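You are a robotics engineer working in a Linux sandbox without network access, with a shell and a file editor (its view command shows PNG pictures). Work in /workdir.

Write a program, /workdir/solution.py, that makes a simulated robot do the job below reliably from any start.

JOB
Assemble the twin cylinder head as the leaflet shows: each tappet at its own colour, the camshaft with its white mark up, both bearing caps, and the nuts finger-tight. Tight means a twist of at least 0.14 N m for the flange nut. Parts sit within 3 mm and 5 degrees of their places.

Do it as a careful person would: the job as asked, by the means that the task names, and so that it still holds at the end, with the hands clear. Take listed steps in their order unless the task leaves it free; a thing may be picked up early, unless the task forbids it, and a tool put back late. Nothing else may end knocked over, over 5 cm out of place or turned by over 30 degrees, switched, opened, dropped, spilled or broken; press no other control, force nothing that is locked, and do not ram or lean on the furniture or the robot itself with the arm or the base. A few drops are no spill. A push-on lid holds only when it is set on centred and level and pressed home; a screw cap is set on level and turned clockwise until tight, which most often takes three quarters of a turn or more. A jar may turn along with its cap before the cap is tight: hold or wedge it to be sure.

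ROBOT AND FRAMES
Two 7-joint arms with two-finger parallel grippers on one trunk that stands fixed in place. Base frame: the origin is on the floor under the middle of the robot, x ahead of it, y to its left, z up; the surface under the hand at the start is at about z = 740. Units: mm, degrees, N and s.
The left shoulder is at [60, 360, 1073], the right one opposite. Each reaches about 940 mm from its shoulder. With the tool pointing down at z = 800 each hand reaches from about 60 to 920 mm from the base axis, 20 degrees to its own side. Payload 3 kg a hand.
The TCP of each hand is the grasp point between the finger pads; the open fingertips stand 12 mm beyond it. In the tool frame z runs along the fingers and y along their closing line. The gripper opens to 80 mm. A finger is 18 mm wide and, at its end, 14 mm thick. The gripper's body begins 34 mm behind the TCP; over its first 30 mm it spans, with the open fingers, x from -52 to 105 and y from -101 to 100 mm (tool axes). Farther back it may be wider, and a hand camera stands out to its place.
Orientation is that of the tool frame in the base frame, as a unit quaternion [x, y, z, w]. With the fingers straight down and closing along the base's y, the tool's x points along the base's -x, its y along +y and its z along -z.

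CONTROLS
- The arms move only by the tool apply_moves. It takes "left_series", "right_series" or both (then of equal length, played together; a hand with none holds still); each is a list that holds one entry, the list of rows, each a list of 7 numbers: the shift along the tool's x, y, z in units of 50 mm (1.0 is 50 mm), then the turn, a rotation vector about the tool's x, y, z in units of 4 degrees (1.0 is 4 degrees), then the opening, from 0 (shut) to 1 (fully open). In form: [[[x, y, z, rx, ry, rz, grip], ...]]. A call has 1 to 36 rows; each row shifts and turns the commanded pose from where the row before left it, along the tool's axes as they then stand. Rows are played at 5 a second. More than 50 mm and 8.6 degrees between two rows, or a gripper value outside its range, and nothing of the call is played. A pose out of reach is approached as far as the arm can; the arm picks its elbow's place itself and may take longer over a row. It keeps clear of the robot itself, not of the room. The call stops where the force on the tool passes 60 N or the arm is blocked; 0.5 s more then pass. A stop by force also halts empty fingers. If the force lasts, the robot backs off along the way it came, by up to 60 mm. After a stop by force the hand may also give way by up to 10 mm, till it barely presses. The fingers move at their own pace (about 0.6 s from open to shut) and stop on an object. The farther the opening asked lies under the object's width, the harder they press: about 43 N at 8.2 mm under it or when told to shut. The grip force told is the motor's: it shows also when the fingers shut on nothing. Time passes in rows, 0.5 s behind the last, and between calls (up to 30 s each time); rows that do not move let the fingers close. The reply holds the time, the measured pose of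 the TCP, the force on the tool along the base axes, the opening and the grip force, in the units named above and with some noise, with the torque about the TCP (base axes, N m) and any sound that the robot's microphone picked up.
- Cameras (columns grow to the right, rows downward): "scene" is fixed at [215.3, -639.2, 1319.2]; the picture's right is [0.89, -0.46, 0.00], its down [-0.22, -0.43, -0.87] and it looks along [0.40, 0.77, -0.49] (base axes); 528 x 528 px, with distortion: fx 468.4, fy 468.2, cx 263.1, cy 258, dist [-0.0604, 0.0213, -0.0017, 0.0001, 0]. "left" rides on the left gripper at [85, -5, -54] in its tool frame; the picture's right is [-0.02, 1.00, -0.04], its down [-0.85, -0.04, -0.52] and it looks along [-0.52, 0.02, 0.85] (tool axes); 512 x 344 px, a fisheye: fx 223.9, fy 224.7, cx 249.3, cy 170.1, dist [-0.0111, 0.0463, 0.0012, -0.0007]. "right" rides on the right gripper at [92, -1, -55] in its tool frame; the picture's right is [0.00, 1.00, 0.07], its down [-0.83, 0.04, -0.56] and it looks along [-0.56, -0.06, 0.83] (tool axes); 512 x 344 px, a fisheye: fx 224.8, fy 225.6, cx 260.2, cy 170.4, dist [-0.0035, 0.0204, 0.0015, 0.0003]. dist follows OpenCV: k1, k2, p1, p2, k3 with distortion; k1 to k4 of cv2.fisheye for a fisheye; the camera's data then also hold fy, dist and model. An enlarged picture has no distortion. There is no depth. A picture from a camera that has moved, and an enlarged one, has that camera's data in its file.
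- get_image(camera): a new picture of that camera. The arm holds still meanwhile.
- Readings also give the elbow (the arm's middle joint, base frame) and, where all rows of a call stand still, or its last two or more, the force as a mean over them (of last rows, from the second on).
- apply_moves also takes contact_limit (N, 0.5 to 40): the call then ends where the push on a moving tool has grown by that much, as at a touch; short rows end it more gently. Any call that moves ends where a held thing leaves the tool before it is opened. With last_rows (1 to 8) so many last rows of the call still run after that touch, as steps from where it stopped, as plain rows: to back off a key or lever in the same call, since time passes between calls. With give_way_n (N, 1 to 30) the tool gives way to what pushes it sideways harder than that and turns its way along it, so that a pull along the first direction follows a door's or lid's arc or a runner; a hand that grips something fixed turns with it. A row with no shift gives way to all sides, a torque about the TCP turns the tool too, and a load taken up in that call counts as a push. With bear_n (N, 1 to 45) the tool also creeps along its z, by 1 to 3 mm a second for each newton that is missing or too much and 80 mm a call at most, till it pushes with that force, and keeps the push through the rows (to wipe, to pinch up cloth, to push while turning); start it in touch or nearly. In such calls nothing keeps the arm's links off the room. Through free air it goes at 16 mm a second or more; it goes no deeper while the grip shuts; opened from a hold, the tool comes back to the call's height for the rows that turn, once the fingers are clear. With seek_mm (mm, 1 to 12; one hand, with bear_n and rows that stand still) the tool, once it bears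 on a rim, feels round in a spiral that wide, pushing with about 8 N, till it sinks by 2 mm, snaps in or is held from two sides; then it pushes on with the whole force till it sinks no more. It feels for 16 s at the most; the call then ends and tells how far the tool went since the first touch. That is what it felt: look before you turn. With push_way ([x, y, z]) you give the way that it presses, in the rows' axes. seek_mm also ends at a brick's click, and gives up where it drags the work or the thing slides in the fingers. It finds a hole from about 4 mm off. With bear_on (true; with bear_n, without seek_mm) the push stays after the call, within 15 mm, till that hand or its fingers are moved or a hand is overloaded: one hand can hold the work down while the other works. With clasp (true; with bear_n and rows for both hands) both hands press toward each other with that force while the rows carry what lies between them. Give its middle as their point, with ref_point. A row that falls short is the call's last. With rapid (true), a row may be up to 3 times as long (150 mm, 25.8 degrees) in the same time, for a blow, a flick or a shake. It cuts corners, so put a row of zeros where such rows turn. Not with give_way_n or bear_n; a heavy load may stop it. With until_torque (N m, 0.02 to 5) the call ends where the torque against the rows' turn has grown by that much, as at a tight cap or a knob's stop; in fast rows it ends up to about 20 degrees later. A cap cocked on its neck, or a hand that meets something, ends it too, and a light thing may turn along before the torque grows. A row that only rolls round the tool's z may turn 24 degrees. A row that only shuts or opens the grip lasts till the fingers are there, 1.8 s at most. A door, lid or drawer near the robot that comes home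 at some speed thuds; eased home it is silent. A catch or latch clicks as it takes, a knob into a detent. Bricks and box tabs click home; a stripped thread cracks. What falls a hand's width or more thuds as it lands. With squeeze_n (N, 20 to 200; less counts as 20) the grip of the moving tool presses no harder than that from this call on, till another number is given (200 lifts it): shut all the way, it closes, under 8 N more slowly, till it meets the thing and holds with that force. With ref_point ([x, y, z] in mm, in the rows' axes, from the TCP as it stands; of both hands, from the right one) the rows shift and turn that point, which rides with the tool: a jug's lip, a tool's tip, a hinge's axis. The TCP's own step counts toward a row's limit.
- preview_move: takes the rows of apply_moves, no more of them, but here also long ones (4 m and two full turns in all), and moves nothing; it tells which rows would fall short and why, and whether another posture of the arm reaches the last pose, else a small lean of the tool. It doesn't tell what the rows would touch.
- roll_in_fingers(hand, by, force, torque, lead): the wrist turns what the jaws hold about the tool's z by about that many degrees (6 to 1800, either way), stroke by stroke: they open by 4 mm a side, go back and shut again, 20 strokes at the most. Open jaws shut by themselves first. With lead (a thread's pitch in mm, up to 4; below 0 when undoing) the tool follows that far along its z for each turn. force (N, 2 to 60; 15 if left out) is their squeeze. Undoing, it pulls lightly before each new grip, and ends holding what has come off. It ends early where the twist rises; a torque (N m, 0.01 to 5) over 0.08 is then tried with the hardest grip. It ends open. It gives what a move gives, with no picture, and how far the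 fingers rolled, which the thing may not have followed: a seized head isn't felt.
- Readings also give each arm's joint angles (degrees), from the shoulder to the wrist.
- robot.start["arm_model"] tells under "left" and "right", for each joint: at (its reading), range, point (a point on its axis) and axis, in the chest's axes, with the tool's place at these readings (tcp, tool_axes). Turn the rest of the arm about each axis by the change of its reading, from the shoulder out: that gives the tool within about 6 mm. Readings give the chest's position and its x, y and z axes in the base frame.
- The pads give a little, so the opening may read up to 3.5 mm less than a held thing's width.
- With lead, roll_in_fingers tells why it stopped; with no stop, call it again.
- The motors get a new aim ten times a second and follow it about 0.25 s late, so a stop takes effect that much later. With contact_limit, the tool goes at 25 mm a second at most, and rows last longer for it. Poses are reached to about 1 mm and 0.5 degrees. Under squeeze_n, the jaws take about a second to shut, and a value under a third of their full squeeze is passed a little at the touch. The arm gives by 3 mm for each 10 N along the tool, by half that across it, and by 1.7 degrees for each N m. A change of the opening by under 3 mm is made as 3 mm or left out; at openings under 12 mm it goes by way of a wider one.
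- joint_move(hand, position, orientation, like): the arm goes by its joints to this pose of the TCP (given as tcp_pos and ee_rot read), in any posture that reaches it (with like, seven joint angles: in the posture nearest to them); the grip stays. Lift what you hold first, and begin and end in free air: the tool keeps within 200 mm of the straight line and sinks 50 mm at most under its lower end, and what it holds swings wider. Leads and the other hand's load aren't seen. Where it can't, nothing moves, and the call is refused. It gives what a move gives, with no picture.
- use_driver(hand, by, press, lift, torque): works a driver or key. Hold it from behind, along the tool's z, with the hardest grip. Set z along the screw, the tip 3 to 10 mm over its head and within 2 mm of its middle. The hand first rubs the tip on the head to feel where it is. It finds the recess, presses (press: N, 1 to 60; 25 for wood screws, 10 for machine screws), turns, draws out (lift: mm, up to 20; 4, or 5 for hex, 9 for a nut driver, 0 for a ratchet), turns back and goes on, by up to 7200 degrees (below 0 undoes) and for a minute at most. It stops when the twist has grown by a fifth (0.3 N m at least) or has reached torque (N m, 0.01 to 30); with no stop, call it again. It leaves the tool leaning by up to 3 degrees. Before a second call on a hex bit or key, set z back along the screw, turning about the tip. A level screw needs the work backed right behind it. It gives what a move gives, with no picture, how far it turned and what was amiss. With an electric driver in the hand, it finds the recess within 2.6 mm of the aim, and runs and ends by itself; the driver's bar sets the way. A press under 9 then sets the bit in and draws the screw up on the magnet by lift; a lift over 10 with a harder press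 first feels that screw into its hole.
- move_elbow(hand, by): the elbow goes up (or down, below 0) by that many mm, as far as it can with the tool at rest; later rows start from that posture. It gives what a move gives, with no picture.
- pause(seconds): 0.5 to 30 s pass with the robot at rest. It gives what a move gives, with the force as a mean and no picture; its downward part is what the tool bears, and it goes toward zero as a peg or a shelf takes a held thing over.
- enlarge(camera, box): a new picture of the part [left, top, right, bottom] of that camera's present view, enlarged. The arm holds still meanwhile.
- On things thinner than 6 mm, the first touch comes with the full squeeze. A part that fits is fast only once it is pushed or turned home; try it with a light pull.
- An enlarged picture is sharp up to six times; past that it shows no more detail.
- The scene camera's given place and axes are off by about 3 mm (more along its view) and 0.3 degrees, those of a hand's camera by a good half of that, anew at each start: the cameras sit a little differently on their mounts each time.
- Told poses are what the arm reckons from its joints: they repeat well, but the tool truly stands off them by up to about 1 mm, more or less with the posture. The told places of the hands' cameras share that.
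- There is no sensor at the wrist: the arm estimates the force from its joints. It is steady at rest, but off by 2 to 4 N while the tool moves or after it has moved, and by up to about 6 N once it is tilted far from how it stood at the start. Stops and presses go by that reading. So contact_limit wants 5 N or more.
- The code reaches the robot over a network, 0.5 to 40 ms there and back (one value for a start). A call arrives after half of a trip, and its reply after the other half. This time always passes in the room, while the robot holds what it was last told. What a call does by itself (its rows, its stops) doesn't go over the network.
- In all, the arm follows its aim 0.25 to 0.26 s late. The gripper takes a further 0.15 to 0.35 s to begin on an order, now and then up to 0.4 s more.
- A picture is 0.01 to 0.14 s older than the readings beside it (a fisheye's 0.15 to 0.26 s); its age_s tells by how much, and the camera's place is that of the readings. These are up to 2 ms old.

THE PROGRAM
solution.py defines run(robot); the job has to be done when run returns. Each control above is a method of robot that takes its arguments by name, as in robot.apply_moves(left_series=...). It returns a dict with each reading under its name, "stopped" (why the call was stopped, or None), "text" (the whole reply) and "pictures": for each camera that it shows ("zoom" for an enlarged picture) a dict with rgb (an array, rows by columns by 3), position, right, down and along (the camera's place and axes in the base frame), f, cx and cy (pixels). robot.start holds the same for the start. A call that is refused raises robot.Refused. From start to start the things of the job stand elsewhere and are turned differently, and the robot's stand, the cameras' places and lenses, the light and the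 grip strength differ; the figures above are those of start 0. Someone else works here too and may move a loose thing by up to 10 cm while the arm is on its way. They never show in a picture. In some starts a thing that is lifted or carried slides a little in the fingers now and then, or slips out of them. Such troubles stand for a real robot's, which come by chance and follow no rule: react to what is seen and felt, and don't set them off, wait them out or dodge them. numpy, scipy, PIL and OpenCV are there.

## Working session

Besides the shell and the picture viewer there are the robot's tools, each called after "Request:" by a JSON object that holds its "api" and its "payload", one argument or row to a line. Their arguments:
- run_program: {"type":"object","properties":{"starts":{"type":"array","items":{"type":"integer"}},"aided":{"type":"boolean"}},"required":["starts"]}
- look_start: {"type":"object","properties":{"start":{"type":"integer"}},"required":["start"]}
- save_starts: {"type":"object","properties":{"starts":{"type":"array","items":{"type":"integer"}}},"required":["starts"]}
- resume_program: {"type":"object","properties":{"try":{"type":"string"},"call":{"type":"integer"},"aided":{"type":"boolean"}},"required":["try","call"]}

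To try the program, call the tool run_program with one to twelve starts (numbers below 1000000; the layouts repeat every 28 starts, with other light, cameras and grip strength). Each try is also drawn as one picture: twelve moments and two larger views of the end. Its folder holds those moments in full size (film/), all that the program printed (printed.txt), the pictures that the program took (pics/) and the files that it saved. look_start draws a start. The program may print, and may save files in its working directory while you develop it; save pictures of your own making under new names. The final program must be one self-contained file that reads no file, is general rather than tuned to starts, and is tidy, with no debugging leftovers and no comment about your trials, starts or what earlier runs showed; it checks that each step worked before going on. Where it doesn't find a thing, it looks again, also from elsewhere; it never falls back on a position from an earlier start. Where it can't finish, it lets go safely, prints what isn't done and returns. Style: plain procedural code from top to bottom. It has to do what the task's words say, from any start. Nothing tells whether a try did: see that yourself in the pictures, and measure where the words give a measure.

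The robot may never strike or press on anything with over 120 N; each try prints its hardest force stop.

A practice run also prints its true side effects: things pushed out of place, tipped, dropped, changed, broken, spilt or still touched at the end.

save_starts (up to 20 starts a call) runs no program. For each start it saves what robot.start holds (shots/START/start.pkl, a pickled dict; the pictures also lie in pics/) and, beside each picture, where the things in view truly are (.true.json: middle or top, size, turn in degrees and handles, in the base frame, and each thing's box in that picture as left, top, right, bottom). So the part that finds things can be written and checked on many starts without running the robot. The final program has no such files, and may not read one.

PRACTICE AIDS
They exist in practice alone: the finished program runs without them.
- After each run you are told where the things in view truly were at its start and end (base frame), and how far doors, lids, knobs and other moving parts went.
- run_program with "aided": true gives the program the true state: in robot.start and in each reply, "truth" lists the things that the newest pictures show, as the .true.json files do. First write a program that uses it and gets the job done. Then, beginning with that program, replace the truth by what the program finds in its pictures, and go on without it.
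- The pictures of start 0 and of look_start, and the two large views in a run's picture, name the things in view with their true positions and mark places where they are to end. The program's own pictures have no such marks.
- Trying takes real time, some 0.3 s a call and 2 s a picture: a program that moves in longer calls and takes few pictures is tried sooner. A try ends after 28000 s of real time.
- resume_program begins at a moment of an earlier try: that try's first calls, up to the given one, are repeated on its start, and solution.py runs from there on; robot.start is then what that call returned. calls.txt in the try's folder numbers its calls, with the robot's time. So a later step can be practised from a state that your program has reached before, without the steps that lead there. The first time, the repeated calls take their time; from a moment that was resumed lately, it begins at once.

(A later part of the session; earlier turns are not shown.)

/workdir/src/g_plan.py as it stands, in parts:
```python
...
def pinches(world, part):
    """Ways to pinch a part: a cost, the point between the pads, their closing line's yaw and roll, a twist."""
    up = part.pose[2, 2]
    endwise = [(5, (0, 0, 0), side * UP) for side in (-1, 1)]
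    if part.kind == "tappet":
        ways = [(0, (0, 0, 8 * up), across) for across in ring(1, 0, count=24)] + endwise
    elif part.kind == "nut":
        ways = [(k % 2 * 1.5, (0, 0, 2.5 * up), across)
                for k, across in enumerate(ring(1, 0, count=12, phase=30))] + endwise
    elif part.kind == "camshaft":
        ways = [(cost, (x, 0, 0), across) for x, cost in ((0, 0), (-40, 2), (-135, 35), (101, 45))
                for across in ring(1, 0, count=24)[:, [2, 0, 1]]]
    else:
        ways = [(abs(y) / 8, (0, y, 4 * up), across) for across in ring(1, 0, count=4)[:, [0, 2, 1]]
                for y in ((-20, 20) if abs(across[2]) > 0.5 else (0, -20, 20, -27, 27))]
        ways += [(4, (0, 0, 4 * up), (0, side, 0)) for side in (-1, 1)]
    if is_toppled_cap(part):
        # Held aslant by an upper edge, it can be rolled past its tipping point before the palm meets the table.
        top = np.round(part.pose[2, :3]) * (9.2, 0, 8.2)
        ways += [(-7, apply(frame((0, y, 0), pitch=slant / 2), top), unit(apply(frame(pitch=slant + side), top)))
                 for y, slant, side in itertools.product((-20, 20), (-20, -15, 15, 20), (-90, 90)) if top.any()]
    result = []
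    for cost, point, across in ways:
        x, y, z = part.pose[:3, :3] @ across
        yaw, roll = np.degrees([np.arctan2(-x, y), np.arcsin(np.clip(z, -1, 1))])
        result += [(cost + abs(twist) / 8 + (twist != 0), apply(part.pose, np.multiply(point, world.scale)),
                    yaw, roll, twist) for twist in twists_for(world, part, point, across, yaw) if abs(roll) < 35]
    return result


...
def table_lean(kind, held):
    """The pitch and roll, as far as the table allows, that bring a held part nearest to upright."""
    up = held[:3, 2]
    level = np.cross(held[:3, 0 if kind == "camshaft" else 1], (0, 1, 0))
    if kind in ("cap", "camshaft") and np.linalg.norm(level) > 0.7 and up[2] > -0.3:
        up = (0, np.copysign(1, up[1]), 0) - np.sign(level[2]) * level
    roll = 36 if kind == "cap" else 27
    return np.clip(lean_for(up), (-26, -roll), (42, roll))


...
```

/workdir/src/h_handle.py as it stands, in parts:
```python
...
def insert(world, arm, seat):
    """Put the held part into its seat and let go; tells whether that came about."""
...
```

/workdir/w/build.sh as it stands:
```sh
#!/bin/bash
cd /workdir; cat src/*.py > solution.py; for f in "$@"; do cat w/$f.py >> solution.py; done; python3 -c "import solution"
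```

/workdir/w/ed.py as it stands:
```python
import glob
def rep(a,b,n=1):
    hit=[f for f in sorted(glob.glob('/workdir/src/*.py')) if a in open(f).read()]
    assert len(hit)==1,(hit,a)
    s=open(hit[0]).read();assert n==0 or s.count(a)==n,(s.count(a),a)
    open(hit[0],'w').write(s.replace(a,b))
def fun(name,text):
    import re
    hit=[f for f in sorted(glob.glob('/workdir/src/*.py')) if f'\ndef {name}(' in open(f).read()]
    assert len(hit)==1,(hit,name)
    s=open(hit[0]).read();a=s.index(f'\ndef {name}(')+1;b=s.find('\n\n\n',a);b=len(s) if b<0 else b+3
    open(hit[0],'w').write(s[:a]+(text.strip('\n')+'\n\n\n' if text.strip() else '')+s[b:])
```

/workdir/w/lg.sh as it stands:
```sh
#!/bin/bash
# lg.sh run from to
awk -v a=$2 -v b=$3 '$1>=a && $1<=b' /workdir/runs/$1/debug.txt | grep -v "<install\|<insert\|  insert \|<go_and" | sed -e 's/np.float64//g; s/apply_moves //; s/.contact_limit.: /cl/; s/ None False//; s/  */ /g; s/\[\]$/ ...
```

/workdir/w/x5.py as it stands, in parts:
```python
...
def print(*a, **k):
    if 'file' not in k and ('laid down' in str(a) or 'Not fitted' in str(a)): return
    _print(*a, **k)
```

```bash
cd /workdir && cat src/h_handle.py && cat src/z_run.py
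```

```text
# ---------------------------------------------------------------- handling a part


def views_of(world, arm, part, pose):
    """Close pictures of a part; the camshaft needs two."""
    if part.kind == "camshaft":
        return [picture(world, arm, apply(pose, (x * world.scale, 0, 0)), 58, part) for x in (-95, 45)]
    return [picture(world, arm, pose[:3, 3], np.linalg.norm(part.model["corners"], axis=1).max() + 14, part)]


def look_again(world, arm, part):
    """Measure a loose part from close by; one that is no longer there is forgotten."""
    views, pose = views_of(world, arm, part, part.pose), part.pose
    if part.kind != "camshaft":
        foot = np.r_[pose[:2, 3], apply(pose, part.model["corners"])[:, 2].min()]
        _, pose = identify({part.kind: part.model}, views[0], foot, 10) or (None, pose)
    pose = refit(part, pose, views, (3, 3, 1, 1, 1, 4))
    if pose is None or not looks_right(part.kind, part.model, pose, views[0]):
        print(f"A {part.kind} does not show where it was seen before.")
        forget(world, part, doubtful=True)
        return False
    either_way = part.kind == "tappet" and tappet_end(part.model, pose, views[0])[1] is None
    part.pose = end_for_end(pose) if either_way and pose[:3, 2] @ part.pose[:3, 2] < 0 else pose
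    part.colour = tappet_colour(part, views[0])
    return True


def holds(arm):
    """Whether there is still something between the shut fingers."""
    return arm.gap > 5


def measure_held(world, arm):
    """See how the part sits in the fingers; tells whether it shows there.

    One picture tells little about depth, so that is measured only if the part has slid.
    """
    if not holds(arm):
        return False
    views = views_of(world, arm, arm.part, arm.tool @ arm.held)
    tool = views[0]["tool"]
    expected = tool @ arm.held
    x, _, z = (arm.held - arm.mount)[:3, 3]
    axes = (tool @ frame(pitch=np.degrees(np.arctan2(x, z))))[:3, :3]
    pose = refit(arm.part, expected, views, (3, 1, 3, 1.9, 5, 1.9), axes)
    if pose is None:
        return False
    if abs((pose - expected)[:3, 3] @ axes[:, 0]) < 1 and angle_between(pose[:3, 2], expected[:3, 2]) < 3:
        pose, _ = fit(arm.part.model, shifted(pose, (expected - pose)[:3, 3]), views,
                      (1, 1, 0.15, 0.5, 0.5, 0.5), (2, 1, 1), axes)
    arm.held = inverse(tool) @ pose
    return True


def let_go(arm, rise=35):
    """Open the fingers a little and lift them off."""
    part, arm.part = arm.part, None
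    part.pose = arm.tool @ arm.held
    set_fingers(arm, arm.gap + 8)
    withdraw(arm, drawn_back(arm.aim, rise))


def shut_on(world, grip):
    """Shut the fingers; tells whether they hold the part, turned into line or as it lay.

    Where the camera has failed to make the part out before, a gap of the right width has to do.
    """
    arm, part = grip.arm, grip.part
    shut_fingers(arm, gently=is_toppled_cap(part))
    arm.gripped_at = arm.tool
    for pose in (grip.tool @ grip.held, part.pose):
        arm.part, arm.held = part, inverse(arm.tool) @ pose
        arm.held[1, 3] = (inverse(grip.tool) @ pose)[1, 3]
        excess = arm.gap - span(part.model, arm.held)
        if excess < 3.5 and (measure_held(world, arm) or excess > -5 and distrust(world, arm, grip.tool)):
            return True
    arm.part = None
    set_fingers(arm, grip.opening)
    return False


def pick(world, parts, seat):
    """Grip one of the parts; gives the arm that holds it, or None."""
    grip = plan_grip(world, parts, seat)
    for _ in range(3):
        if grip is None:
            return None
        arm, part, hover = grip.arm, grip.part, drawn_back(grip.tool)
        arm.opening = grip.opening
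        if not (travel(world, arm, hover) and look_again(world, arm, part) and part.colour in (seat.colour, None)):
            break
        grip = plan_grip(world, [part], seat)
        if grip is None or grip.arm is not arm or turn_between(hover, grip.tool) > 45:
            continue
        arm.opening = grip.opening
        if travel(world, arm, drawn_back(grip.tool)):
            arrived = move_exactly(arm, grip.tool, 7, 0.9) or distance(arm.tool, grip.tool) < 1.5
            if arrived and shut_on(world, grip):
                return arm
        withdraw(arm, drawn_back(grip.tool))
        break
    world.failures.append((arm, drawn_back(hover, -HOVER)))
    return None


def places_to_set_down(world, arm, seat):
    """Poses of the hand that lay its part on free table, or the camshaft on its rest, with their costs."""
    part, options = arm.part, []
    body = body_of(arm, arm.gap + 8)
    if part.kind == "camshaft" and world.rest is not None:
        options += [(-20, world.rest @ frame((0, 0, REST_Z * world.scale), yaw, 0, roll) @ inverse(arm.held))
                    for yaw in (0, 180) for roll in range(0, 360, 10)]
    free = CELL * ndimage.distance_transform_edt(ndimage.binary_closing(world.bare))[::6, ::6]
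    free -= np.linalg.norm(part.model["corners"], axis=1).max()
    spots = [(3 + max(0, 70 - room) / 10 + np.linalg.norm(spot[:2] - arm.tool[:2, 3]) / 150
              + 4 * max(strain(hand, tool_frame(spot + world.table * UP)) for hand in world.arms), spot)
             for spot, room in zip(GRID[::6, ::6][free > 25], free[free > 25])]
    for yaw in range(0, 360, 30):
        tool = tool_frame(world.table * UP, yaw, *table_lean(part.kind, arm.held))
        lowest = min(apply(tool @ arm.held, part.model["corners"])[:, 2].min(), apply(tool, body)[:, 2].min() - 2)
        options += [(cost, shifted(tool, spot + (world.table - lowest) * UP)) for cost, spot in spots]
    aligned = part.kind == "camshaft"
    return [(cost + 5 * strain(arm, tool) + turn_between(arm.aim, tool) / 90 + distrust(world, arm, tool)
             + aligned * turn_between(tool @ arm.held, seat.poses[0]) / 3, tool)
            for cost, tool in options if strain(arm, tool) < 1]


def set_down(world, arm, seat):
    """Lay the part down as near upright as can be, else back where it lay, unless it has slipped out.

    Either way it is then looked for anew.
    """
    part = arm.part
    part.pose = arm.tool @ arm.held
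    body = body_of(arm, arm.gap + 8)
    others = [(other.model, other.pose) for other in world.parts if other is not part]
    tools = (tool for _, tool in sorted(places_to_set_down(world, arm, seat), key=lambda option: option[0])
             if all(room_for(world, arm, body, drawn_back(tool, by)) > 3 for by in (0, HOVER / 2, HOVER))
             and clearance(apply(tool @ arm.held, part.model["edges"][:, :3]), others, 40) > 30)
    for tool in itertools.chain(itertools.islice(tools, 0, 60, 5), [arm.gripped_at]):
        if holds(arm) and can_follow(world, arm, tool) and travel(world, arm, shifted(tool, 35 * UP)):
            move(arm, tool, 4, contact_limit=8)
            if distance(arm.tool, tool) < 12:
                let_go(arm, HOVER)
                break
    if arm.part and holds(arm):
        raise RuntimeError(f"there is no place to lay the {part.kind} down")
    print(f"A {part.kind}", "has slipped out of the fingers." if arm.part else "was laid down for a new grip.")
    arm.part = None
    world.failures.append((arm, arm.gripped_at))
    forget(world, part)


def drag_clear(world, arm):
    """Pull the camshaft lengthwise out from beside the head, so that its middle can be gripped.

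    Where a lobe catches on something, the hand steps aside, one way and then the other.
    """
    part = arm.part
    way = unit((arm.aim - part.pose)[:3, 3] * (1, 1, 0))
    goal = shifted(arm.aim, 110 * way)
    for aside in (0, 10, -20):
        step = aside * np.cross(UP, way) + 4 * UP
        goal = shifted(goal, step)
        move(arm, shifted(arm.aim, step), 4, contact_limit=15)
        if move(arm, goal, 4, contact_limit=15):
            break
    let_go(arm, HOVER)
    forget(world, part)


def locate_head(world, arm, seat):
    """How far the head stands off its known place, as this camera sees it from here."""
    point = seat.poses[0][:3, 3]
    view = picture(world, arm, point, 120 if seat.kind == "camshaft" else 70)
    pose, score = fit(world.models["head"], world.head, [view], (1.5, 1.5, 1.5, 0.2, 0.2, 0.3), (3, 1.5, 1),
                      pivot=point)
    return pose @ inverse(world.head) if score > 0.25 else np.eye(4)


def line_up(world, arm, seat):
    """Bring the held part right over its seat; gives the hand's pose that would seat it, or None."""
    lift = (ENTRY[seat.kind] * world.scale + 8) * UP
    offset = None
    for _ in range(5):
        _, seated = plan_seating(world, arm, arm.part, arm.held, seat)
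        if seated is None:
            return None
        goal = (np.eye(4) if offset is None else offset) @ seated @ inverse(arm.held)
        hover = shifted(goal, lift)
        if offset is not None and distance(arm.tool, hover) < 12 and turn_between(arm.tool, hover) < 4:
            move_exactly(arm, shifted(hover, -4 * UP))
            seat.offset = offset
            return goal if holds(arm) else None
        if can_follow(world, arm, goal) and travel(world, arm, shifted(hover, 4 * UP)) and measure_held(world, arm):
            offset = locate_head(world, arm, seat)
            continue
        if holds(arm):
            world.failures.append((arm, goal))
        if not measure_held(world, arm):
            return None
    return None


def lower_in(world, arm, seat, goal):
    """Lower the part as far as the fingers have room; tells whether its seat now guides it."""
    body, guided = body_of(arm, arm.gap + 8), GUIDED[seat.kind] * world.scale
    lifts = np.arange(7 * world.scale if seat.kind == "nut" else -0.5, guided - 1, 0.5)
    margin = 4.5 if seat.kind == "cap" else 1.5
    lift = next((lift for lift in lifts if room_for(world, arm, body, shifted(goal, lift * UP)) > margin), lifts[-1])
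    if not move(arm, shifted(goal, lift * UP), 3, contact_limit=9) and arm.tool[2, 3] > goal[2, 3] + guided:
        move(arm, at_height(arm.aim, goal[2, 3] + lift), 1.5, contact_limit=12)
    if seat.kind != "camshaft" and arm.tool[2, 3] > goal[2, 3] + guided and holds(arm):
        play(arm, [arm.aim] * 3, bear_n=8, seek_mm=3, push_way=(-arm.aim[2, :3]).tolist())
    return holds(arm) and arm.tool[2, 3] < goal[2, 3] + guided


def see_camshaft(world, part, place):
    """The pose of the camshaft in its bearings, seen from above, or None."""
    arm = go_and_see(world, place[:3, 3] + 260 * UP, place[:3, 3])
    view = picture(world, arm, apply(place, SHAFT_MIDDLE), 150, part)
    pose, score = fit_camshaft(part.model, place, view)
    if score < 0.33:
        return None
    return refit(part, shifted(pose, (place - pose)[:3, 3]), [view], (1, 1, 0.5, 1.9, 1.9, 1))


def see_small_part(world, arm, part, place):
    """The pose of a part that is somewhere between its seat and where it was let go, or None."""
    views = views_of(world, arm, part, blend(place, part.pose, 0.5))
    poses = (refit(part, at_height(place, z), views, (0.2, 0.2, 3, 1.9, 1.9, 1.9))
             for z in np.arange(place[2, 3] + 2, part.pose[2, 3] + 8, 6))
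    return next((pose for pose in poses if pose is not None), None)


def seat_error(world, arm, part, seat):
    """Look at a part in its seat; gives how high it stands and how far it is tilted, or None."""
    place = seat.offset @ min(seat.poses, key=lambda pose: turn_between(pose, part.pose))
    pose = see_camshaft(world, part, place) if part.kind == "camshaft" else see_small_part(world, arm, part, place)
    if pose is None:
        return None
    part.pose = pose
    return pose[2, 3] - place[2, 3], angle_between(pose[:3, 2], place[:3, 2])


def is_home(error):
    return error is not None and error[0] < 2 and error[1] < 4.5


def press_home(arm, part):
    """Push on the top of a part with the shut fingers."""
    start = arm.aim
    shut_fingers(arm)
    move(arm, shifted(start, (part.pose - start)[:3, 3] * (1, 1, 0)), 5, contact_limit=8)
    move(arm, at_height(arm.aim, part.pose[2, 3] - ENTRY[part.kind] / 2), 3, contact_limit=15)
    withdraw(arm, at_height(arm.aim, start[2, 3]))
    set_fingers(arm, 40)


def insert(world, arm, seat):
    """Put the held part into its seat and let go; tells whether that came about."""
    for _ in range(3):
        goal = line_up(world, arm, seat)
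        if goal is None:
            return False
        if lower_in(world, arm, seat, goal):
            let_go(arm)
            return True
        move(arm, at_height(arm.aim, goal[2, 3] + ENTRY[seat.kind] + 12), 4)
        world.failures.append((arm, goal))
    return False


def sits_well(world, arm, part, seat):
    """Check a part that was let go in its seat, and press it home if it stands high."""
    error = seat_error(world, arm, part, seat)
    if error and error[0] > 2:
        press_home(arm, part)
        error = seat_error(world, arm, part, seat)
    if error is None:
        forget(world, part)
    return is_home(error)


def stand_over_nut(world, nut):
    """Bring a hand over a nut, its pads facing two flats and its wrist free to turn; gives that arm.

    The hand stands upright unless the nut is too far away for that.
    """
    options, tips = [], nut.pose[:3, 3] + 23 * UP
    for arm, yaw, pitch in itertools.product(world.arms, range(-5, 355, 60), (0, -18, 18)):
        tool = tool_frame(tips, heading(nut.pose) + yaw, pitch) @ frame(-TIPS)
        effort = max(strain(arm, swung(tool, -turn, tips)) for turn in (0, 30, 60 if pitch else 90))
        detour = abs(to_polar(arm, tool) - stance(arm))[3] / 90 + distance(arm.aim, tool) / 150
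        cost = 4 * effort + 20 * (effort > 1.08) + abs(pitch) / 2 + detour + distrust(world, arm, tool)
        options.append((cost, arm, tool))
    for _, arm, tool in sorted(options, key=lambda option: option[0]):
        arm.opening = 24.0
        if can_follow(world, arm, tool) and travel(world, arm, tool):
            return arm
    raise RuntimeError("no hand gets to a nut to turn it")


def run_down(arm):
    """Roll the nut between the fingers until its twist rises."""
    for _ in range(3):
        reply = arm.robot.roll_in_fingers(hand=arm.hand, by=900, lead=LEAD, torque=0.18)
        note(arm, reply, resync=True)
        if reply["stopped"]:
            return


def twist_home(arm):
    """Turn a nut with the hardest grip, flat by flat and once round at most; tells whether it came to a stand.

    The torque reading is too coarse for so light a twist. But the nut's corners wedge the pads apart
    only once it takes all that the fingers can give, which is well over 0.14 N m.
    """
    start = arm.aim
    for stroke in range(1, 7):
        shut_fingers(arm)
        gaps = [arm.gap]
        while gaps[-1] < min(gaps) + 0.65 and len(gaps) <= 10:
            play(arm, [swung(arm.aim, -turn, apply(arm.aim, TIPS)) for turn in (2, 4, 6, 6)])
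            gaps.append(arm.gap)
        set_fingers(arm, 24)
        if gaps[-1] >= min(gaps) + 0.65:
            return True
        if not move_exactly(arm, shifted(start, -stroke * LEAD / 6 * UP)):
            break
    return False


def tighten(world, arm, nut, seat, snug=False):
    """Run a nut down its stud, unless it is snug already, and twist it home; false if it has left the stud."""
    tight = False
    for _ in range(12):
        seat.offset = locate_head(world, arm, seat)
        error = seat_error(world, arm, nut, seat)
        if error is None:
            forget(world, nut)
            return False
        if tight and is_home(error):
            return True
        arm = stand_over_nut(world, nut)
        hover, stud = arm.aim, locate_head(world, arm, seat) @ seat.poses[0]
        leans = angle_between(hover[:3, 2], -UP) > 9
        tips = np.r_[stud[:2, 3], nut.pose[2, 3] - (2 if leans else 3) * world.scale]
        if not move_exactly(arm, shifted(hover, tips - apply(hover, TIPS))):
            world.failures.append((arm, hover))
        elif snug or leans:
            snug, tight = False, twist_home(arm)
        else:
            run_down(arm)
            snug, tight = True, False
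        withdraw(arm, at_height(arm.aim, hover[2, 3]))
    raise RuntimeError("a nut does not come tight")


def loose_parts(world, seat):
    """The loose parts for this seat, else tappets that hide their colour; failing both, all is surveyed afresh."""
    for _ in range(3):
        if seat.kind in missing(world):
            survey(world)
        loose = [part for part in world.parts if part.kind == seat.kind and not part.seated]
        for colour in (seat.colour, None):
            if any(part.colour == colour for part in loose):
                return [part for part in loose if part.colour == colour]
        world.parts = [part for part in world.parts if part.seated]
    raise RuntimeError(f"a {seat.kind} is nowhere to be seen or cannot be gripped where it lies")


def install(world, seat):
    """Fetch a part for a seat and fit it, starting over whenever a step fails."""
    world.failures, world.doubts = [], []
    for _ in range(30):
        arm = pick(world, loose_parts(world, seat), seat)
        if arm is None:
            continue
        part = arm.part
        if by_the_end(arm.held):
            drag_clear(world, arm)
        elif not insert(world, arm, seat):
            set_down(world, arm, seat)
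        elif (tighten if seat.kind == "nut" else sits_well)(world, arm, part, seat):
            seat.part, seat.done, part.seated = part, True, True
            return
    raise RuntimeError(f"a {seat.kind} does not go into its place")


# ---------------------------------------------------------------- the job


def align_camshaft(world):
    """Turn the white mark up again if the camshaft has rolled in its bearings."""
    seat = next(seat for seat in world.seats if seat.kind == "camshaft")
    for _ in range(3):
        error = seat_error(world, None, seat.part, seat)
        if error is None or error[1] < 2.8:
            return
        arm = pick(world, [seat.part], seat)
        if arm:
            pose = arm.tool @ arm.held
            upright = pose @ frame(roll=-np.degrees(np.arctan2(pose[2, 1], pose[2, 2])))
            move(arm, upright @ inverse(pose) @ arm.aim, 1, contact_limit=20)
            let_go(arm)


def retighten(world):
    """Go over the nuts twice more, since each one eases its neighbour on the cap as it comes tight."""
    for seat in [seat for seat in world.seats if seat.kind == "nut"] * 2:
        seat.done = False
        seat.done = tighten(world, stand_over_nut(world, seat.part), seat.part, seat, snug=True)


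def inspect(world):
    """Look over the finished head; a part that has left its place counts as not done."""
    arm = go_and_see(world, over_head(world, 0, -60, 380), over_head(world, 0, 0, SADDLE_Z))
    for seat in reversed(world.seats):
        if seat.done and seat.kind != "tappet":
            seat.offset = locate_head(world, arm, seat)
            seat.done = is_home(seat_error(world, arm, seat.part, seat))


def clear_hands(world):
    """Lower what a hand still holds until it is borne, let go of it and park both hands."""
    for arm in world.arms:
        if arm.part and holds(arm):
            move(arm, at_height(arm.aim, world.table), 5, contact_limit=8)
            let_go(arm, HOVER)
    make_way(world, None)


def new_world(robot):
    """What is known of the work place.

    bare maps the free table, fixtures are models to keep clear of, failures are poses at which
    a hand has failed and doubts are poses at which a part did not turn out to be.
    """
    return SimpleNamespace(arms=[new_arm(robot, hand) for hand in ("left", "right")], table=ROUGH_TABLE_Z,
                           bare=np.zeros(GRID.shape[:2], bool), fixtures=[], parts=[], seats=[],
                           failures=[], doubts=[], rest=None, last_seen=None)


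def assemble(world):
    for arm in world.arms:
        calibrate_camera(world, arm)
    measure_head(world)
    world.seats = list_seats(world)
    survey(world)
    for kind, seats in itertools.groupby(world.seats, lambda seat: seat.kind):
        for seat in seats:
            install(world, seat)
        if kind != "tappet":
            align_camshaft(world)
    retighten(world)
    inspect(world)


def run(robot):
    world = new_world(robot)
    try:
        assemble(world)
    except (RuntimeError, ValueError, cv2.error, robot.Refused) as trouble:
        print("Stopped:", trouble)
    undone = [f"{seat.colour or ''} {seat.kind}".strip() for seat in world.seats if not seat.done]
    if undone or not world.seats:
        print("Not fitted:", ", ".join(undone) or "all parts")
    else:
        print("The cylinder head is assembled.")
    clear_hands(world)
```

```bash
cd /workdir && python3 - <<'E'
import sys; sys.path.insert(0,'w')
from ed import *
rep("(9.2, 0, 8.2)", "(10, 0, 9)")
rep("(-20, -15, 15, 20), (-90, 90))", "(-23, 23), (-90, 90))")
rep('roll = 36 if kind == "cap" else 27', 'roll = 34 if kind == "cap" else 27')
E
w/build.sh debug quick x12; cat runs/068_start440/printed.txt | cut -c1-200 | head -60; w/lg.sh 068_start440 120 140 | head -70
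```

```text
dropped [90, 0]
A cap was laid down for a new grip.
   was 90 held 74 gap 20.8 | A cap was laid down for a new grip.
   was 90 held 72 gap 20.8 | A cap was laid down for a new grip.
   was 90 held 70 gap 20.5 | A cap does not show where it was seen before.
A cap was laid down for a new grip.
   was 0 held 24 gap 21.1 | dropped [90, 0]
A cap was laid down for a new grip.
   was 90 held 74 gap 20.8 | A cap was laid down for a new grip.
   was 90 held 72 gap 20.5 | A cap was laid down for a new grip.
   was 90 held 72 gap 20.5 | Stopped: enough picks
Not fitted: red tappet, yellow tappet, green tappet, blue tappet, cap, nut, nut, nut, nut
TRUE tap4 424.3/0 cam1 1.3/0 cap2 211.4/90 nut4 344.5/0
real 863 cpu 205 pick@126 pick@137 pick@167 pick@178 pick@206 pick@209 pick@266 pick@315 pick@328 pick@381 pick@392
 120 231 travel right P([ 680.7 -202.7 814.7] y91.5 t160.0) -> True 
 122 237 shut 20.2 16.3
 123 237 refit cap 0.32 None
 123 237 measure_held right -> False 
 124 237 refit cap 0.31 None
 124 237 measure_held right -> False 
 126 242 <pick -> None [8.0s]
 126 242 pick ({cap P([ 881.4 -159. 743.3] y11.2 t0.6) False None},{cap P([ 656.4 -181.8 744.3] y1.5 t90.0) False None}) seat
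 127 242 plan_grip ({cap P([ 881.4 -159. 743.3] y11.2 t0.6) False None},{cap P([ 656.4 -181.8 744.3] y1.5 t90.0) False None}) seat -> right P([ 659. -160.2 758.3] y91.5 t
 128 247 travel right P([ 679.6 -159.6 814.6] y91.5 t160.0) -> True 
 129 247 identify [ 656.35 -181.79 733.53] 10 -> (cap,P([ 652.6 -182.3 744.4] y2.1 t90.2)) 
 129 247 refit cap 0.55 (([0.01,-0.02,0.04]),([-0.02,0.06,0.02]))
 129 247 look_again right {cap P([ 656.4 -181.8 744.3] y1.5 t90.0) False None} -> True 
 130 247 plan_grip ({cap P([ 652.6 -182.3 744.5] y2.1 t90.2) False None}) seat -> right P([ 655.1 -160.7 758.4] y92.1 t159.8) w32.1 c16.5 [2.6s]
 131 252 travel right P([ 675.9 -159.9 814.7] y92.1 t159.8) -> True 
 133 258 shut 20.2 17.0
 134 258 refit cap 0.32 None
 134 258 measure_held right -> False 
 135 258 refit cap 0.33 None
 135 258 measure_held right -> False 
 137 264 <pick -> None [6.8s]
 137 264 pick ({cap P([ 881.4 -159. 743.3] y11.2 t0.6) False None},{cap P([ 652.6 -182.3 744.5] y2.1 t90.2) False None}) seat
 138 264 plan_grip ({cap P([ 881.4 -159. 743.3] y11.2 t0.6) False None},{cap P([ 652.6 -182.3 744.5] y2.1 t90.2) False None}) seat -> right P([ 656.7 -203.7 758.4] y92.1 
 139 269 travel right P([ 677.4 -203. 814.7] y92.1 t159.8) -> True 
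 140 269 identify [ 652.6 -182.32 733.64] 10 -> (cap,P([ 648.9 -181.4 744.5] y1.9 t90.1)) 
 140 269 refit cap 0.61 (([0.01,-0.03,0.04]),([-0.03,0.01,0.01]))
 140 269 look_again right {cap P([ 652.6 -182.3 744.5] y2.1 t90.2) False None} -> True 
```

Request:
{"api": "run_program", "payload": {
  "starts": [424,440,425,427],
  "aided": true
}}

```text
start 424: the program ran to its end; ended at 925 s after 455 calls; force stops 0; side effects: none; picture: runs/069_start424/film.png
truly, at the start (base frame, mm): red tappet middle [446.0, 315.0, 748.0], turned -48.0 degrees; yellow tappet middle [399.0, 47.0, 748.0], turned 115.0 degrees; green tappet middle [511.0, 170.0, 748.0], turned -72.0 degrees; blue tappet middle [440.0, 173.0, 748.0], turned 15.0 degrees; camshaft middle [338.0, -19.0, 769.0], turned -95.0 degrees; bearing cap middle [648.0, -156.0, 744.0], turned -168.0 degrees; bearing cap middle [578.0, -307.0, 744.0], turned 167.0 degrees; flange nut middle [413.0, -253.0, 742.0], turned 57.0 degrees; flange nut middle [430.0, -299.0, 742.0], turned 140.0 degrees; flange nut middle [331.0, -304.0, 742.0], turned 34.0 degrees; flange nut middle [482.0, -327.0, 742.0], turned 178.0 degrees; leaflet middle [808.0, -228.0, 869.0], turned -102.0 degrees
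truly, at the end (base frame, mm): red tappet middle [446.0, 315.0, 748.0], turned -48.0 degrees; yellow tappet middle [399.0, 47.0, 748.0], turned 115.0 degrees; green tappet middle [511.0, 170.0, 748.0], turned -72.0 degrees; blue tappet middle [440.0, 173.0, 748.0], turned 15.0 degrees; camshaft middle [518.0, -34.0, 856.0], turned -95.0 degrees; bearing cap middle [524.0, 48.0, 865.0], turned -95.0 degrees; bearing cap middle [509.0, -145.0, 865.0], turned -95.0 degrees; flange nut middle [413.0, -253.0, 742.0], turned 57.0 degrees; flange nut middle [430.0, -299.0, 742.0], turned 140.0 degrees; flange nut middle [331.0, -304.0, 742.0], turned 34.0 degrees; flange nut middle [482.0, -327.0, 742.0], turned 178.0 degrees
dropped [0, 90]
A cap does not show where it was seen before.
dropped [0, 90]
A cap was laid down for a new grip.
   was 90 held 68 gap 20.0 | A cap was laid down for a new grip.
   was 90 held 71 gap 19.8 | A cap was laid down for a new grip.
   was 90 held 68 gap 20.0 | A cap was laid down for a new grip.
   was 90 held 71 gap 19.4 | A cap was laid down for a new grip.
   was 90 held 69 gap 19.8 | A cap was laid down for a new grip.
   was 90 held 68 gap 20.0 | A cap was laid down for a new grip.
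   was 90 held 70 gap 19.8 | A cap was laid down for a new grip.
   was 90 held 68 gap 20.5 | A cap was laid down for a new grip.
   was 90 held 71 gap 20.0 | A cap was laid down for a new grip.
   was 90 held 70 gap 20.0 | Not fitted: red tappet, yellow tappet, green tappet, blue tappet, nut, nut, nut, nut
TRUE tap4 322.1/0 cam1 2.9/0 cap2 2.6/0 nut4 258.0/0
real 895 cpu 230 pick@120 pick@176 pick@226 pick@239

start 440: the program ran to its end; ended at 320 s after 178 calls; force stops 0; side effects: none; picture: runs/069_start440/film.png
truly, at the start (base frame, mm): red tappet middle [484.0, 466.0, 749.0], turned 44.0 degrees; yellow tappet middle [599.0, 622.0, 749.0], turned 161.0 degrees; green tappet middle [592.0, 486.0, 749.0], turned 67.0 degrees; blue tappet middle [476.0, 396.0, 749.0], turned -35.0 degrees; camshaft middle [544.0, 202.0, 770.0], turned -85.0 degrees; bearing cap middle [682.0, -61.0, 744.0], turned -59.0 degrees; bearing cap middle [881.0, -159.0, 744.0], turned 11.0 degrees; flange nut middle [582.0, -74.0, 742.0], turned 97.0 degrees; flange nut middle [519.0, -153.0, 742.0], turned 134.0 degrees; flange nut middle [568.0, 38.0, 742.0], turned -103.0 degrees; flange nut middle [552.0, -49.0, 742.0], turned -176.0 degrees
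truly, at the end (base frame, mm): red tappet middle [484.0, 466.0, 749.0], turned 44.0 degrees; yellow tappet middle [599.0, 622.0, 749.0], turned 161.0 degrees; green tappet middle [592.0, 486.0, 749.0], turned 67.0 degrees; blue tappet middle [476.0, 396.0, 749.0], turned -35.0 degrees; camshaft middle [723.0, 218.0, 861.0], turned -85.0 degrees; bearing cap middle [715.0, 304.0, 871.0], turned -85.0 degrees; bearing cap middle [734.0, 102.0, 871.0], turned 94.0 degrees; flange nut middle [582.0, -74.0, 742.0], turned 97.0 degrees; flange nut middle [519.0, -153.0, 742.0], turned 134.0 degrees; flange nut middle [568.0, 38.0, 742.0], turned -103.0 degrees; flange nut middle [552.0, -49.0, 742.0], turned -176.0 degrees
dropped [0, 0]
dropped [0, 0]
Not fitted: red tappet, yellow tappet, green tappet, blue tappet, nut, nut, nut, nut
TRUE tap4 424.6/0 cam1 1.1/1 cap2 1.6/0 nut4 344.4/0
real 337 cpu 61

start 425: the program ran to its end; ended at 321 s after 202 calls; force stops 0; side effects: none; picture: runs/069_start425/film.png
truly, at the start (base frame, mm): red tappet middle [500.0, 197.0, 745.0], turned -166.0 degrees; yellow tappet middle [624.0, 120.0, 745.0], turned -79.0 degrees; green tappet middle [571.0, 198.0, 745.0], turned 159.0 degrees; blue tappet middle [380.0, 214.0, 745.0], turned 101.0 degrees; camshaft middle [399.0, -58.0, 767.0], turned -97.0 degrees; bearing cap middle [574.0, -330.0, 741.0], turned 150.0 degrees; bearing cap middle [495.0, -452.0, 741.0], turned -35.0 degrees; flange nut middle [433.0, -194.0, 739.0], turned 155.0 degrees; flange nut middle [308.0, -325.0, 739.0], turned 114.0 degrees; flange nut middle [330.0, -246.0, 739.0], turned -23.0 degrees; flange nut middle [379.0, -264.0, 739.0], turned 177.0 degrees
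truly, at the end (base frame, mm): red tappet middle [500.0, 197.0, 745.0], turned -166.0 degrees; yellow tappet middle [624.0, 120.0, 745.0], turned -79.0 degrees; green tappet middle [571.0, 198.0, 745.0], turned 159.0 degrees; blue tappet middle [380.0, 214.0, 745.0], turned 101.0 degrees; camshaft middle [578.0, -81.0, 857.0], turned -97.0 degrees; bearing cap middle [589.0, 6.0, 867.0], turned 83.0 degrees; bearing cap middle [563.0, -195.0, 867.0], turned 82.0 degrees; flange nut middle [433.0, -194.0, 739.0], turned 155.0 degrees; flange nut middle [308.0, -325.0, 739.0], turned 114.0 degrees; flange nut middle [330.0, -246.0, 739.0], turned -23.0 degrees; flange nut middle [379.0, -264.0, 739.0], turned 177.0 degrees
A cap does not show where it was seen before.
dropped [0, 90]
dropped [0, 0]
Not fitted: red tappet, yellow tappet, green tappet, blue tappet, nut, nut, nut, nut
TRUE tap4 426.2/0 cam1 1.1/1 cap2 1.7/0 nut4 300.5/0
real 351 cpu 72 pick@91 pick@144

start 427: the program ran to its end; ended at 308 s after 185 calls; force stops 0; side effects: none; picture: runs/069_start427/film.png
truly, at the start (base frame, mm): red tappet middle [747.0, 303.0, 744.0], turned -12.0 degrees; yellow tappet middle [664.0, 363.0, 744.0], turned -150.0 degrees; green tappet middle [587.0, 248.0, 744.0], turned 165.0 degrees; blue tappet middle [520.0, 221.0, 744.0], turned -64.0 degrees; camshaft middle [544.0, 23.0, 766.0], turned -95.0 degrees; bearing cap middle [782.0, -264.0, 740.0], turned 121.0 degrees; bearing cap middle [528.0, -358.0, 740.0], turned 116.0 degrees; flange nut middle [498.0, -235.0, 738.0], turned 77.0 degrees; flange nut middle [609.0, -405.0, 738.0], turned 87.0 degrees; flange nut middle [671.0, -278.0, 738.0], turned 99.0 degrees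; flange nut middle [622.0, -340.0, 738.0], turned 107.0 degrees
truly, at the end (base frame, mm): red tappet middle [747.0, 303.0, 744.0], turned -12.0 degrees; yellow tappet middle [664.0, 363.0, 744.0], turned -150.0 degrees; green tappet middle [587.0, 248.0, 744.0], turned 165.0 degrees; blue tappet middle [520.0, 221.0, 744.0], turned -64.0 degrees; camshaft middle [723.0, 7.0, 858.0], turned -95.0 degrees; bearing cap middle [732.0, 93.0, 868.0], turned 85.0 degrees; bearing cap middle [712.0, -112.0, 868.0], turned 85.0 degrees; flange nut middle [498.0, -235.0, 738.0], turned 77.0 degrees; flange nut middle [609.0, -405.0, 738.0], turned 87.0 degrees; flange nut middle [671.0, -278.0, 738.0], turned 99.0 degrees; flange nut middle [621.0, -341.0, 738.0], turned 108.0 degrees
dropped [0, 90]
dropped [0, 6]
Not fitted: red tappet, yellow tappet, green tappet, blue tappet, nut, nut, nut, nut
TRUE tap4 364.9/0 cam1 1.6/0 cap2 2.6/0 nut4 340.1/0
real 323 cpu 70
```

```bash
cd /workdir && w/lg.sh 069_start424 176 300 200 | grep -v "identify\|look_again\|travel" | head -90; grep -n "CAP_" src/b_models.py | head -20
```

```text
 176 333 refit cap 0.30 None
 176 333 forget {cap P([ 578.3 -103.4 887.6] y176.2 t86.1) False None} doubtful=True -> None 
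 176 333 <pick -> None [3.6s]
 176 333 survey 
 176 333 go_and_see [ 578.3 -103.35 1155.28] [ 578.3 -103.35 735.28]
 180 340 <survey -> None [2.0s]
 180 340 pick ({cap P([ 549.7 -302.2 745.5] y177.0 t90.5) False None}) seat[ 507. -146.5 864.3]
 181 340 plan_grip ({cap P([ 549.7 -302.2 745.5] y177.0 t90.5) False None}) seat -> right P([ 554.8 -282. 760.1] y87.1 t156.5) w30.9 c18.0 [1.3s]
 183 349 refit cap 0.56 (([-0.05,0.09,-0.17]),([0.05,0.,-0.01]))
 184 349 plan_grip ({cap P([ 550.5 -302.8 744.6] y-2.9 t90.1) False None}) seat -> right P([ 553.4 -323.4 759.1] y87.0 t156.9) w25.3 c18.4 
 187 358 shut 19.8 17.3
 188 358 refit cap 0.43 (([-0.91,0.19,-0.32]),([-1.66,0.73,1.18]))
 188 358 measure_held right -> True 
 188 358 <pick -> right [3.1s]
 191 364 * heard : thud
 193 369 * pause {'seconds': 2} [553.8, -322.4, 852.8] F [0.1, -0.5, 1.1] gap 79.6 
 193 369 forget {cap P([ 550.5 -302.8 744.6] y-2.9 t90.1) False None} -> None 
 194 369 FORCED DROP cap
 194 369 install seat[ 507. -146.5 864.3]
 194 369 survey 
 194 369 go_and_see [ 550.53 -302.78 1155.28] [ 550.53 -302.78 735.28]
 198 374 <survey -> None [2.0s]
 198 374 pick ({cap P([ 519.1 -344.3 745.7] y152.2 t89.9) False None}) seat
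 199 374 plan_grip ({cap P([ 519.1 -344.3 745.7] y152.2 t89.9) False None}) seat -> right P([ 525.3 -322.8 761.7] y62.2 t154.3) w30.9 c19.3 [1.2s]
 201 383 refit cap 0.62 (([0.06,0.02,-0.11]),([-0.03,0.04,-0.01]))
 202 383 plan_grip ({cap P([ 521.4 -344.6 744.8] y152.0 t90.0) False None}) seat -> right P([ 508.4 -360.8 759.6] y62.3 t157.0) w30.9 c19.4 
 205 393 shut 20.0 18.6
 206 393 refit cap 0.48 (([-0.3,-0.22,1.33]),([0.74,-0.25,-0.71]))
 206 393 measure_held right -> True 
 206 393 <pick -> right [3.4s]
 206 393 line_up right seat
 206 393 <line_up -> None 
 206 393 set_down right seat
 209 401 * {cl8} [400.7, -410.1, 766.3] F [0.9, -0.9, 2.1] gap 18.7 
 211 406 forget {cap P([ 402.5 -387.2 754.7] y149.4 t34.3) False None} -> None 
 211 406 <set_down -> None 
 211 406 survey 
 211 406 go_and_see [ 402.46 -387.23 1155.28] [ 402.46 -387.23 735.28]
 215 410 <survey -> None [1.8s]
 215 410 pick ({cap P([ 393.7 -382.5 745.5] y149.2 t90.3) False None}) seat
 216 410 plan_grip ({cap P([ 393.7 -382.5 745.5] y149.2 t90.3) False None}) seat -> right P([ 402.4 -358. 762.4] y59.2 t139.6) w30.9 c21.5 
 218 418 refit cap 0.62 (([-0.01,0.01,0.02]),([-0.07,0.07,-0.03]))
 219 418 plan_grip ({cap P([ 396.5 -382.8 745.5] y149.0 t89.8) False None}) seat -> right P([ 405.4 -358.4 762.3] y59.2 t139.8) w30.9 c20.5 
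 222 427 shut 18.5 18.0
 223 427 refit cap 0.22 None
 223 427 measure_held right -> False 
 224 427 refit cap 0.21 None
 224 427 measure_held right -> False 
 226 433 <pick -> None [3.0s]
 226 433 pick ({cap P([ 396.5 -382.8 745.5] y149.0 t89.8) False None}) seat
 228 438 plan_grip ({cap P([ 396.5 -382.8 745.5] y149.0 t89.8) False None}) seat -> left P([ 382.6 -398.3 760.1] y-120.8 t157.2) w30.9 c22.7 [1.1s]
 231 450 refit cap 0.60 (([-0.,-0.08,-0.13]),([0.02,0.03,0.]))
 232 450 plan_grip ({cap P([ 400.2 -384.3 744.5] y157.8 t89.9) False None}) seat -> left P([ 404.3 -363.9 759.2] y-112.4 t157.1) w30.9 c20.8 
 235 458 shut 19.6 18.8
 236 458 refit cap 0.40 None
 236 458 measure_held left -> False 
 237 458 refit cap 0.40 None
 237 458 measure_held left -> False 
 239 464 <pick -> None [3.0s]
 239 464 pick ({cap P([ 400.2 -384.3 744.5] y157.8 t89.9) False None}) seat
 240 464 plan_grip ({cap P([ 400.2 -384.3 744.5] y157.8 t89.9) False None}) seat -> left P([ 404.3 -363.9 759.2] y-112.4 t157.1) w30.9 c20.7 
 242 466 refit cap 0.65 (([0.01,0.13,0.13]),([0.09,-0.04,0.02]))
 243 466 plan_grip ({cap P([ 402.1 -385.4 744.5] y158.2 t90.0) False None}) seat -> left P([ 406. -364.9 759.1] y-111.9 t157.0) w25.3 c23.1 
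 246 474 shut 19.8 17.9
 247 474 refit cap 0.68 (([-0.62,0.57,0.84]),([-2.69,0.15,3.37]))
 247 474 measure_held left -> True 
 247 474 <pick -> left [2.0s]
 247 474 line_up left seat
 247 474 <line_up -> None 
 247 474 set_down left seat
 251 491 * {cl8} [369.4, 249.9, 766.6] F [2.0, -0.2, -1.6] gap 18.3 
 253 496 forget {cap P([359.8 228.2 754.9] y-178.4 t37.3) False None} -> None 
 253 496 <set_down -> None 
 253 496 survey 
 253 496 go_and_see [ 359.82 228.2 1155.28] [359.82 228.2 735.28]
 257 501 <survey -> None [1.8s]
 257 501 pick ({cap P([351. 226.8 745.4] y9.3 t90.2) False None}) seat
 259 508 plan_grip ({cap P([351. 226.8 745.4] y9.3 t90.2) False None}) seat -> right P([350.3 206. 759.9] y99.3 t156.8) w30.9 c18.9 [1.1s]
 262 517 refit cap 0.62 (([0.02,0.06,-0.06]),([-0.03,-0.02,-0.]))
 263 517 plan_grip ({cap P([353.9 225.2 744.8] y9.2 t90.1) False None}) seat -> right P([353.2 204.5 759.5] y99.4 t156.9) w30.9 c16.4 
 266 525 shut 20.0 17.8
 267 525 refit cap 0.50 (([-0.1,-0.14,1.43]),([0.66,-0.43,-0.99]))
 267 525 measure_held right -> True 
 267 525 <pick -> right [2.9s]
 267 525 line_up right seat
 267 525 <line_up -> None 
 267 525 set_down right seat
 270 536 * {cl8} [370.3, 249.4, 766.6] F [-2.7, 1.0, 1.7] gap 18.7 
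 272 541 forget {cap P([390.3 259.8 754.8] y-89.7 t34.3) False None} -> None 
 272 541 <set_down -> None 
9:TAPPET_HEIGHT, CAP_HEIGHT, NUT_HEIGHT, REST_Z = 26, 18, 14, 32
95:    top = CAP_HEIGHT / 2
```

```bash
cd /workdir && grep -n "^def " src/d_finding.py src/f_survey.py src/e_motion.py | cut -c1-140; sed -n 90,112p src/b_models.py; python3 - <<'E'
import re
s=open('/workdir/src/d_finding.py').read()
for n in ('resting_poses','identify','looks_right'):
    m=re.search(r'^def %s\(.*?(?=^def |\Z)'%n,s,re.S|re.M)
    print(m.group(0) if m else n+' none')
E
```

```text
src/d_finding.py:7:def colour_match(rgb, colour):
src/d_finding.py:17:def colour_at(view, points):
src/d_finding.py:24:def patch_points(x):
src/d_finding.py:29:def head_guesses(view, table):
src/d_finding.py:53:def find_head(model, view, table):
src/d_finding.py:62:def resting(model, pose, level):
src/d_finding.py:67:def ways_to_lie(kind):
src/d_finding.py:76:def silhouette(view, things, grow=0):
src/d_finding.py:86:def disc(radius):
src/d_finding.py:90:def tappet_end(model, pose, view):
src/d_finding.py:104:def tappet_colour(part, view):
src/d_finding.py:110:def shines_lengthwise(model, pose, view):
src/d_finding.py:119:def shows_proper_face(model, pose, view):
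src/d_finding.py:130:def looks_right(kind, model, pose, view):
src/d_finding.py:145:def weight_of_match(model, pose, view, score):
src/d_finding.py:152:def could_lie(model, pose, view):
src/d_finding.py:158:def fits_all_round(model, pose, view):
src/d_finding.py:166:def settle(kind, model, start, view):
src/d_finding.py:177:def rolls(kind, pose):
src/d_finding.py:182:def identify(models, view, spot, radius):
src/d_finding.py:198:def refit(part, pose, views, slack, axes=np.eye(3)):
src/d_finding.py:213:def find_long_thing(model, view, spot, radius):
src/d_finding.py:221:def find_mark(model, pose, view):
src/d_finding.py:233:def fit_camshaft(model, pose, view):
src/d_finding.py:254:def on_grid(view, mask, table):
src/d_finding.py:260:def roughness(image):
src/d_finding.py:265:def bare_pixels(view, known):
src/d_finding.py:280:def odd_pixels(view, bare):
src/d_finding.py:291:def large_spots(view, odd, level):
src/d_finding.py:298:def small_spots(view, odd, level):
src/d_finding.py:305:def new_edges(view, earlier, level):
src/d_finding.py:311:def changed_spots(head, views, changes):
src/d_finding.py:325:def all_turns(kind):
src/d_finding.py:332:def find_tumbled(kind, model, views, spot):
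src/d_finding.py:353:def find_leaflet(head, views, shades):
src/f_survey.py:10:def over_head(world, x, y, z=0):
src/f_survey.py:14:def spot_head(world, model):
src/f_survey.py:26:def measure_head(world):
src/f_survey.py:54:def measure_leaflet(world, views):
src/f_survey.py:69:def map_table(world, view):
src/f_survey.py:77:def add_part(world, kind, pose, view):
src/f_survey.py:83:def forget(world, part, doubtful=False):
src/f_survey.py:91:def is_mirage(world, pose):
src/f_survey.py:96:def missing(world):
src/f_survey.py:100:def find_camshaft(world, arm, view, bare):
src/f_survey.py:116:def find_rest(world, arm, view, bare):
src/f_survey.py:129:def look_over_table(world, arm, target, radius):
src/f_survey.py:153:def look_as_before(world, earlier, point, radius):
src/f_survey.py:163:def search_head(world):
src/f_survey.py:188:def survey(world):
src/e_motion.py:6:def read_tool(reading, hand):
src/e_motion.py:12:def new_arm(robot, hand):
src/e_motion.py:28:def note(arm, reply, resync=False):
src/e_motion.py:39:def rows_through(arm, poses):
src/e_motion.py:49:def play(arm, poses, **options):
src/e_motion.py:60:def rows_for(start, goal, step):
src/e_motion.py:65:def eased(rows):
src/e_motion.py:72:def line(start, goal, step):
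src/e_motion.py:76:def move(arm, goal, step=20, **options):
src/e_motion.py:81:def move_exactly(arm, goal, step=4, tolerance=0.45):
src/e_motion.py:91:def withdraw(arm, goal):
src/e_motion.py:97:def set_fingers(arm, opening, **options):
src/e_motion.py:102:def shut_fingers(arm, gently=False):
src/e_motion.py:106:def to_polar(arm, pose):
src/e_motion.py:115:def stance(arm):
src/e_motion.py:122:def from_polar(arm, polar):
src/e_motion.py:127:def lean_for(direction):
src/e_motion.py:133:def wrist_points(arm, pose):
src/e_motion.py:142:def strain(arm, pose):
src/e_motion.py:151:def sweep(arm, stops, step):
src/e_motion.py:159:def known_things(world, without=None):
src/e_motion.py:166:def clearance(points, things, limit=25):
src/e_motion.py:178:def within(points, corners, margin):
src/e_motion.py:182:def room_for(world, arm, points, pose, without=None, limit=10):
src/e_motion.py:191:def body_of(arm, opening):
src/e_motion.py:195:def climb(world, arm, body, stops):
src/e_motion.py:206:def route(world, arm, goal):
src/e_motion.py:225:def travel(world, arm, goal):
src/e_motion.py:233:def make_way(world, arm):
src/e_motion.py:240:def can_follow(world, arm, goal):
src/e_motion.py:251:def picture(world, arm, point, radius, without=None):
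src/e_motion.py:269:def calibrate_camera(world, arm):
src/e_motion.py:282:def go_and_see(world, eye, target, arms=None):
             + marking(ring(4.35, 0.65 - top, count=24), -UP, 2, 1, 0.65))
    return build([hexagon, flange], 2, holes)


def cap_model():
    top = CAP_HEIGHT / 2
    profile = [(10, -top), (10, top - 1.4), (8.6, top)]
    bosses = [lathe(profile, y=y, count=24) for y in (-STUD_Y, STUD_Y)]
    marks = [edge for edge in build(bosses, 3)["edges"] if abs(edge[1]) > STUD_Y]
    for y, side in itertools.product((-STUD_Y, STUD_Y), (-1, 1)):
        marks += marking(ring(4.4, side * (top - 1.5), y=y, count=20), side * UP, 3, 1, 1.5)
    a = np.radians(np.arange(0, 181, 15))
    for side in (-1, 1):
        across = np.array([side, 0.0, 0.0])
        arch = np.c_[np.full(len(a), side * 10), 12.3 * np.cos(a), 12.3 * np.sin(a) - top]
        marks += marking(arch, across, 3, closed=False)
        marks += line_samples((side * 10, -STUD_Y, top), (side * 10, STUD_Y, top), 3, (across, UP), 1)
        marks += line_samples((-10, side * 12.3, -top), (10, side * 12.3, -top), 3, (-UP, -UP), 1)
        for end in (-1, 1):
            marks += line_samples((side * 10, end * 12.3, -top), (side * 10, end * STUD_Y, -top),
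                                  3, (across, -UP), 1)
    return build([], 3, marks, bosses + [block((-10, 10), (-STUD_Y, STUD_Y), (-top, top))])

resting_poses none
def identify(models, view, spot, radius):
    """The small part that lies on the level of a spot and near it: its kind and pose, or None."""
    matches = []
    known = 0.7 * silhouette(view, view["screens"], 3)
    for kind, model in models.items():
        for turns in ways_to_lie(kind):
            poses = [resting(model, shifted(turn, spot), spot[2]) for turn in turns]
            best = [pose for _, pose in scan(model, poses, view, 1.2 if kind == "cap" else 0.8, radius, known)[:6]]
            for start in best + [end_for_end(pose) for pose in best] if rolls(kind, turns[0]) else best[:4]:
                pose, score = settle(kind, model, start, view)
                if (score > LEAST_SCORE[kind] and could_lie(model, pose, view) and fits_all_round(model, pose, view)
                        and looks_right(kind, model, pose, view)):
                    matches.append((weight_of_match(model, pose, view, score), kind, pose))
    return max(matches, key=lambda match: match[0])[1:] if matches else None



def looks_right(kind, model, pose, view):
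    """Whether the colours agree: a gleaming brass nut, a grey cap, a bright tappet coloured on its top alone."""
    if kind == "tappet":
        colour, top = tappet_end(model, pose, view)
        return top in (None, colour is not None) and (abs(pose[2, 2]) > 0.5 or shines_lengthwise(model, pose, view))
    rgb = view["rgb"][silhouette(view, [(model, pose)])]
    core = view["log"][silhouette(view, [(scaled(model, 0.7), pose)])]
    if len(core) < 10:
        return False
    brass = np.mean(colour_match(rgb, "yellow") * (rgb.min(1) < 0.55 * rgb.max(1)))
    if kind == "nut":
        return brass > 0.25 and core.mean(1).std() > 0.13
    return brass < 0.6 and (kind == "camshaft" or shows_proper_face(model, pose, view))
```

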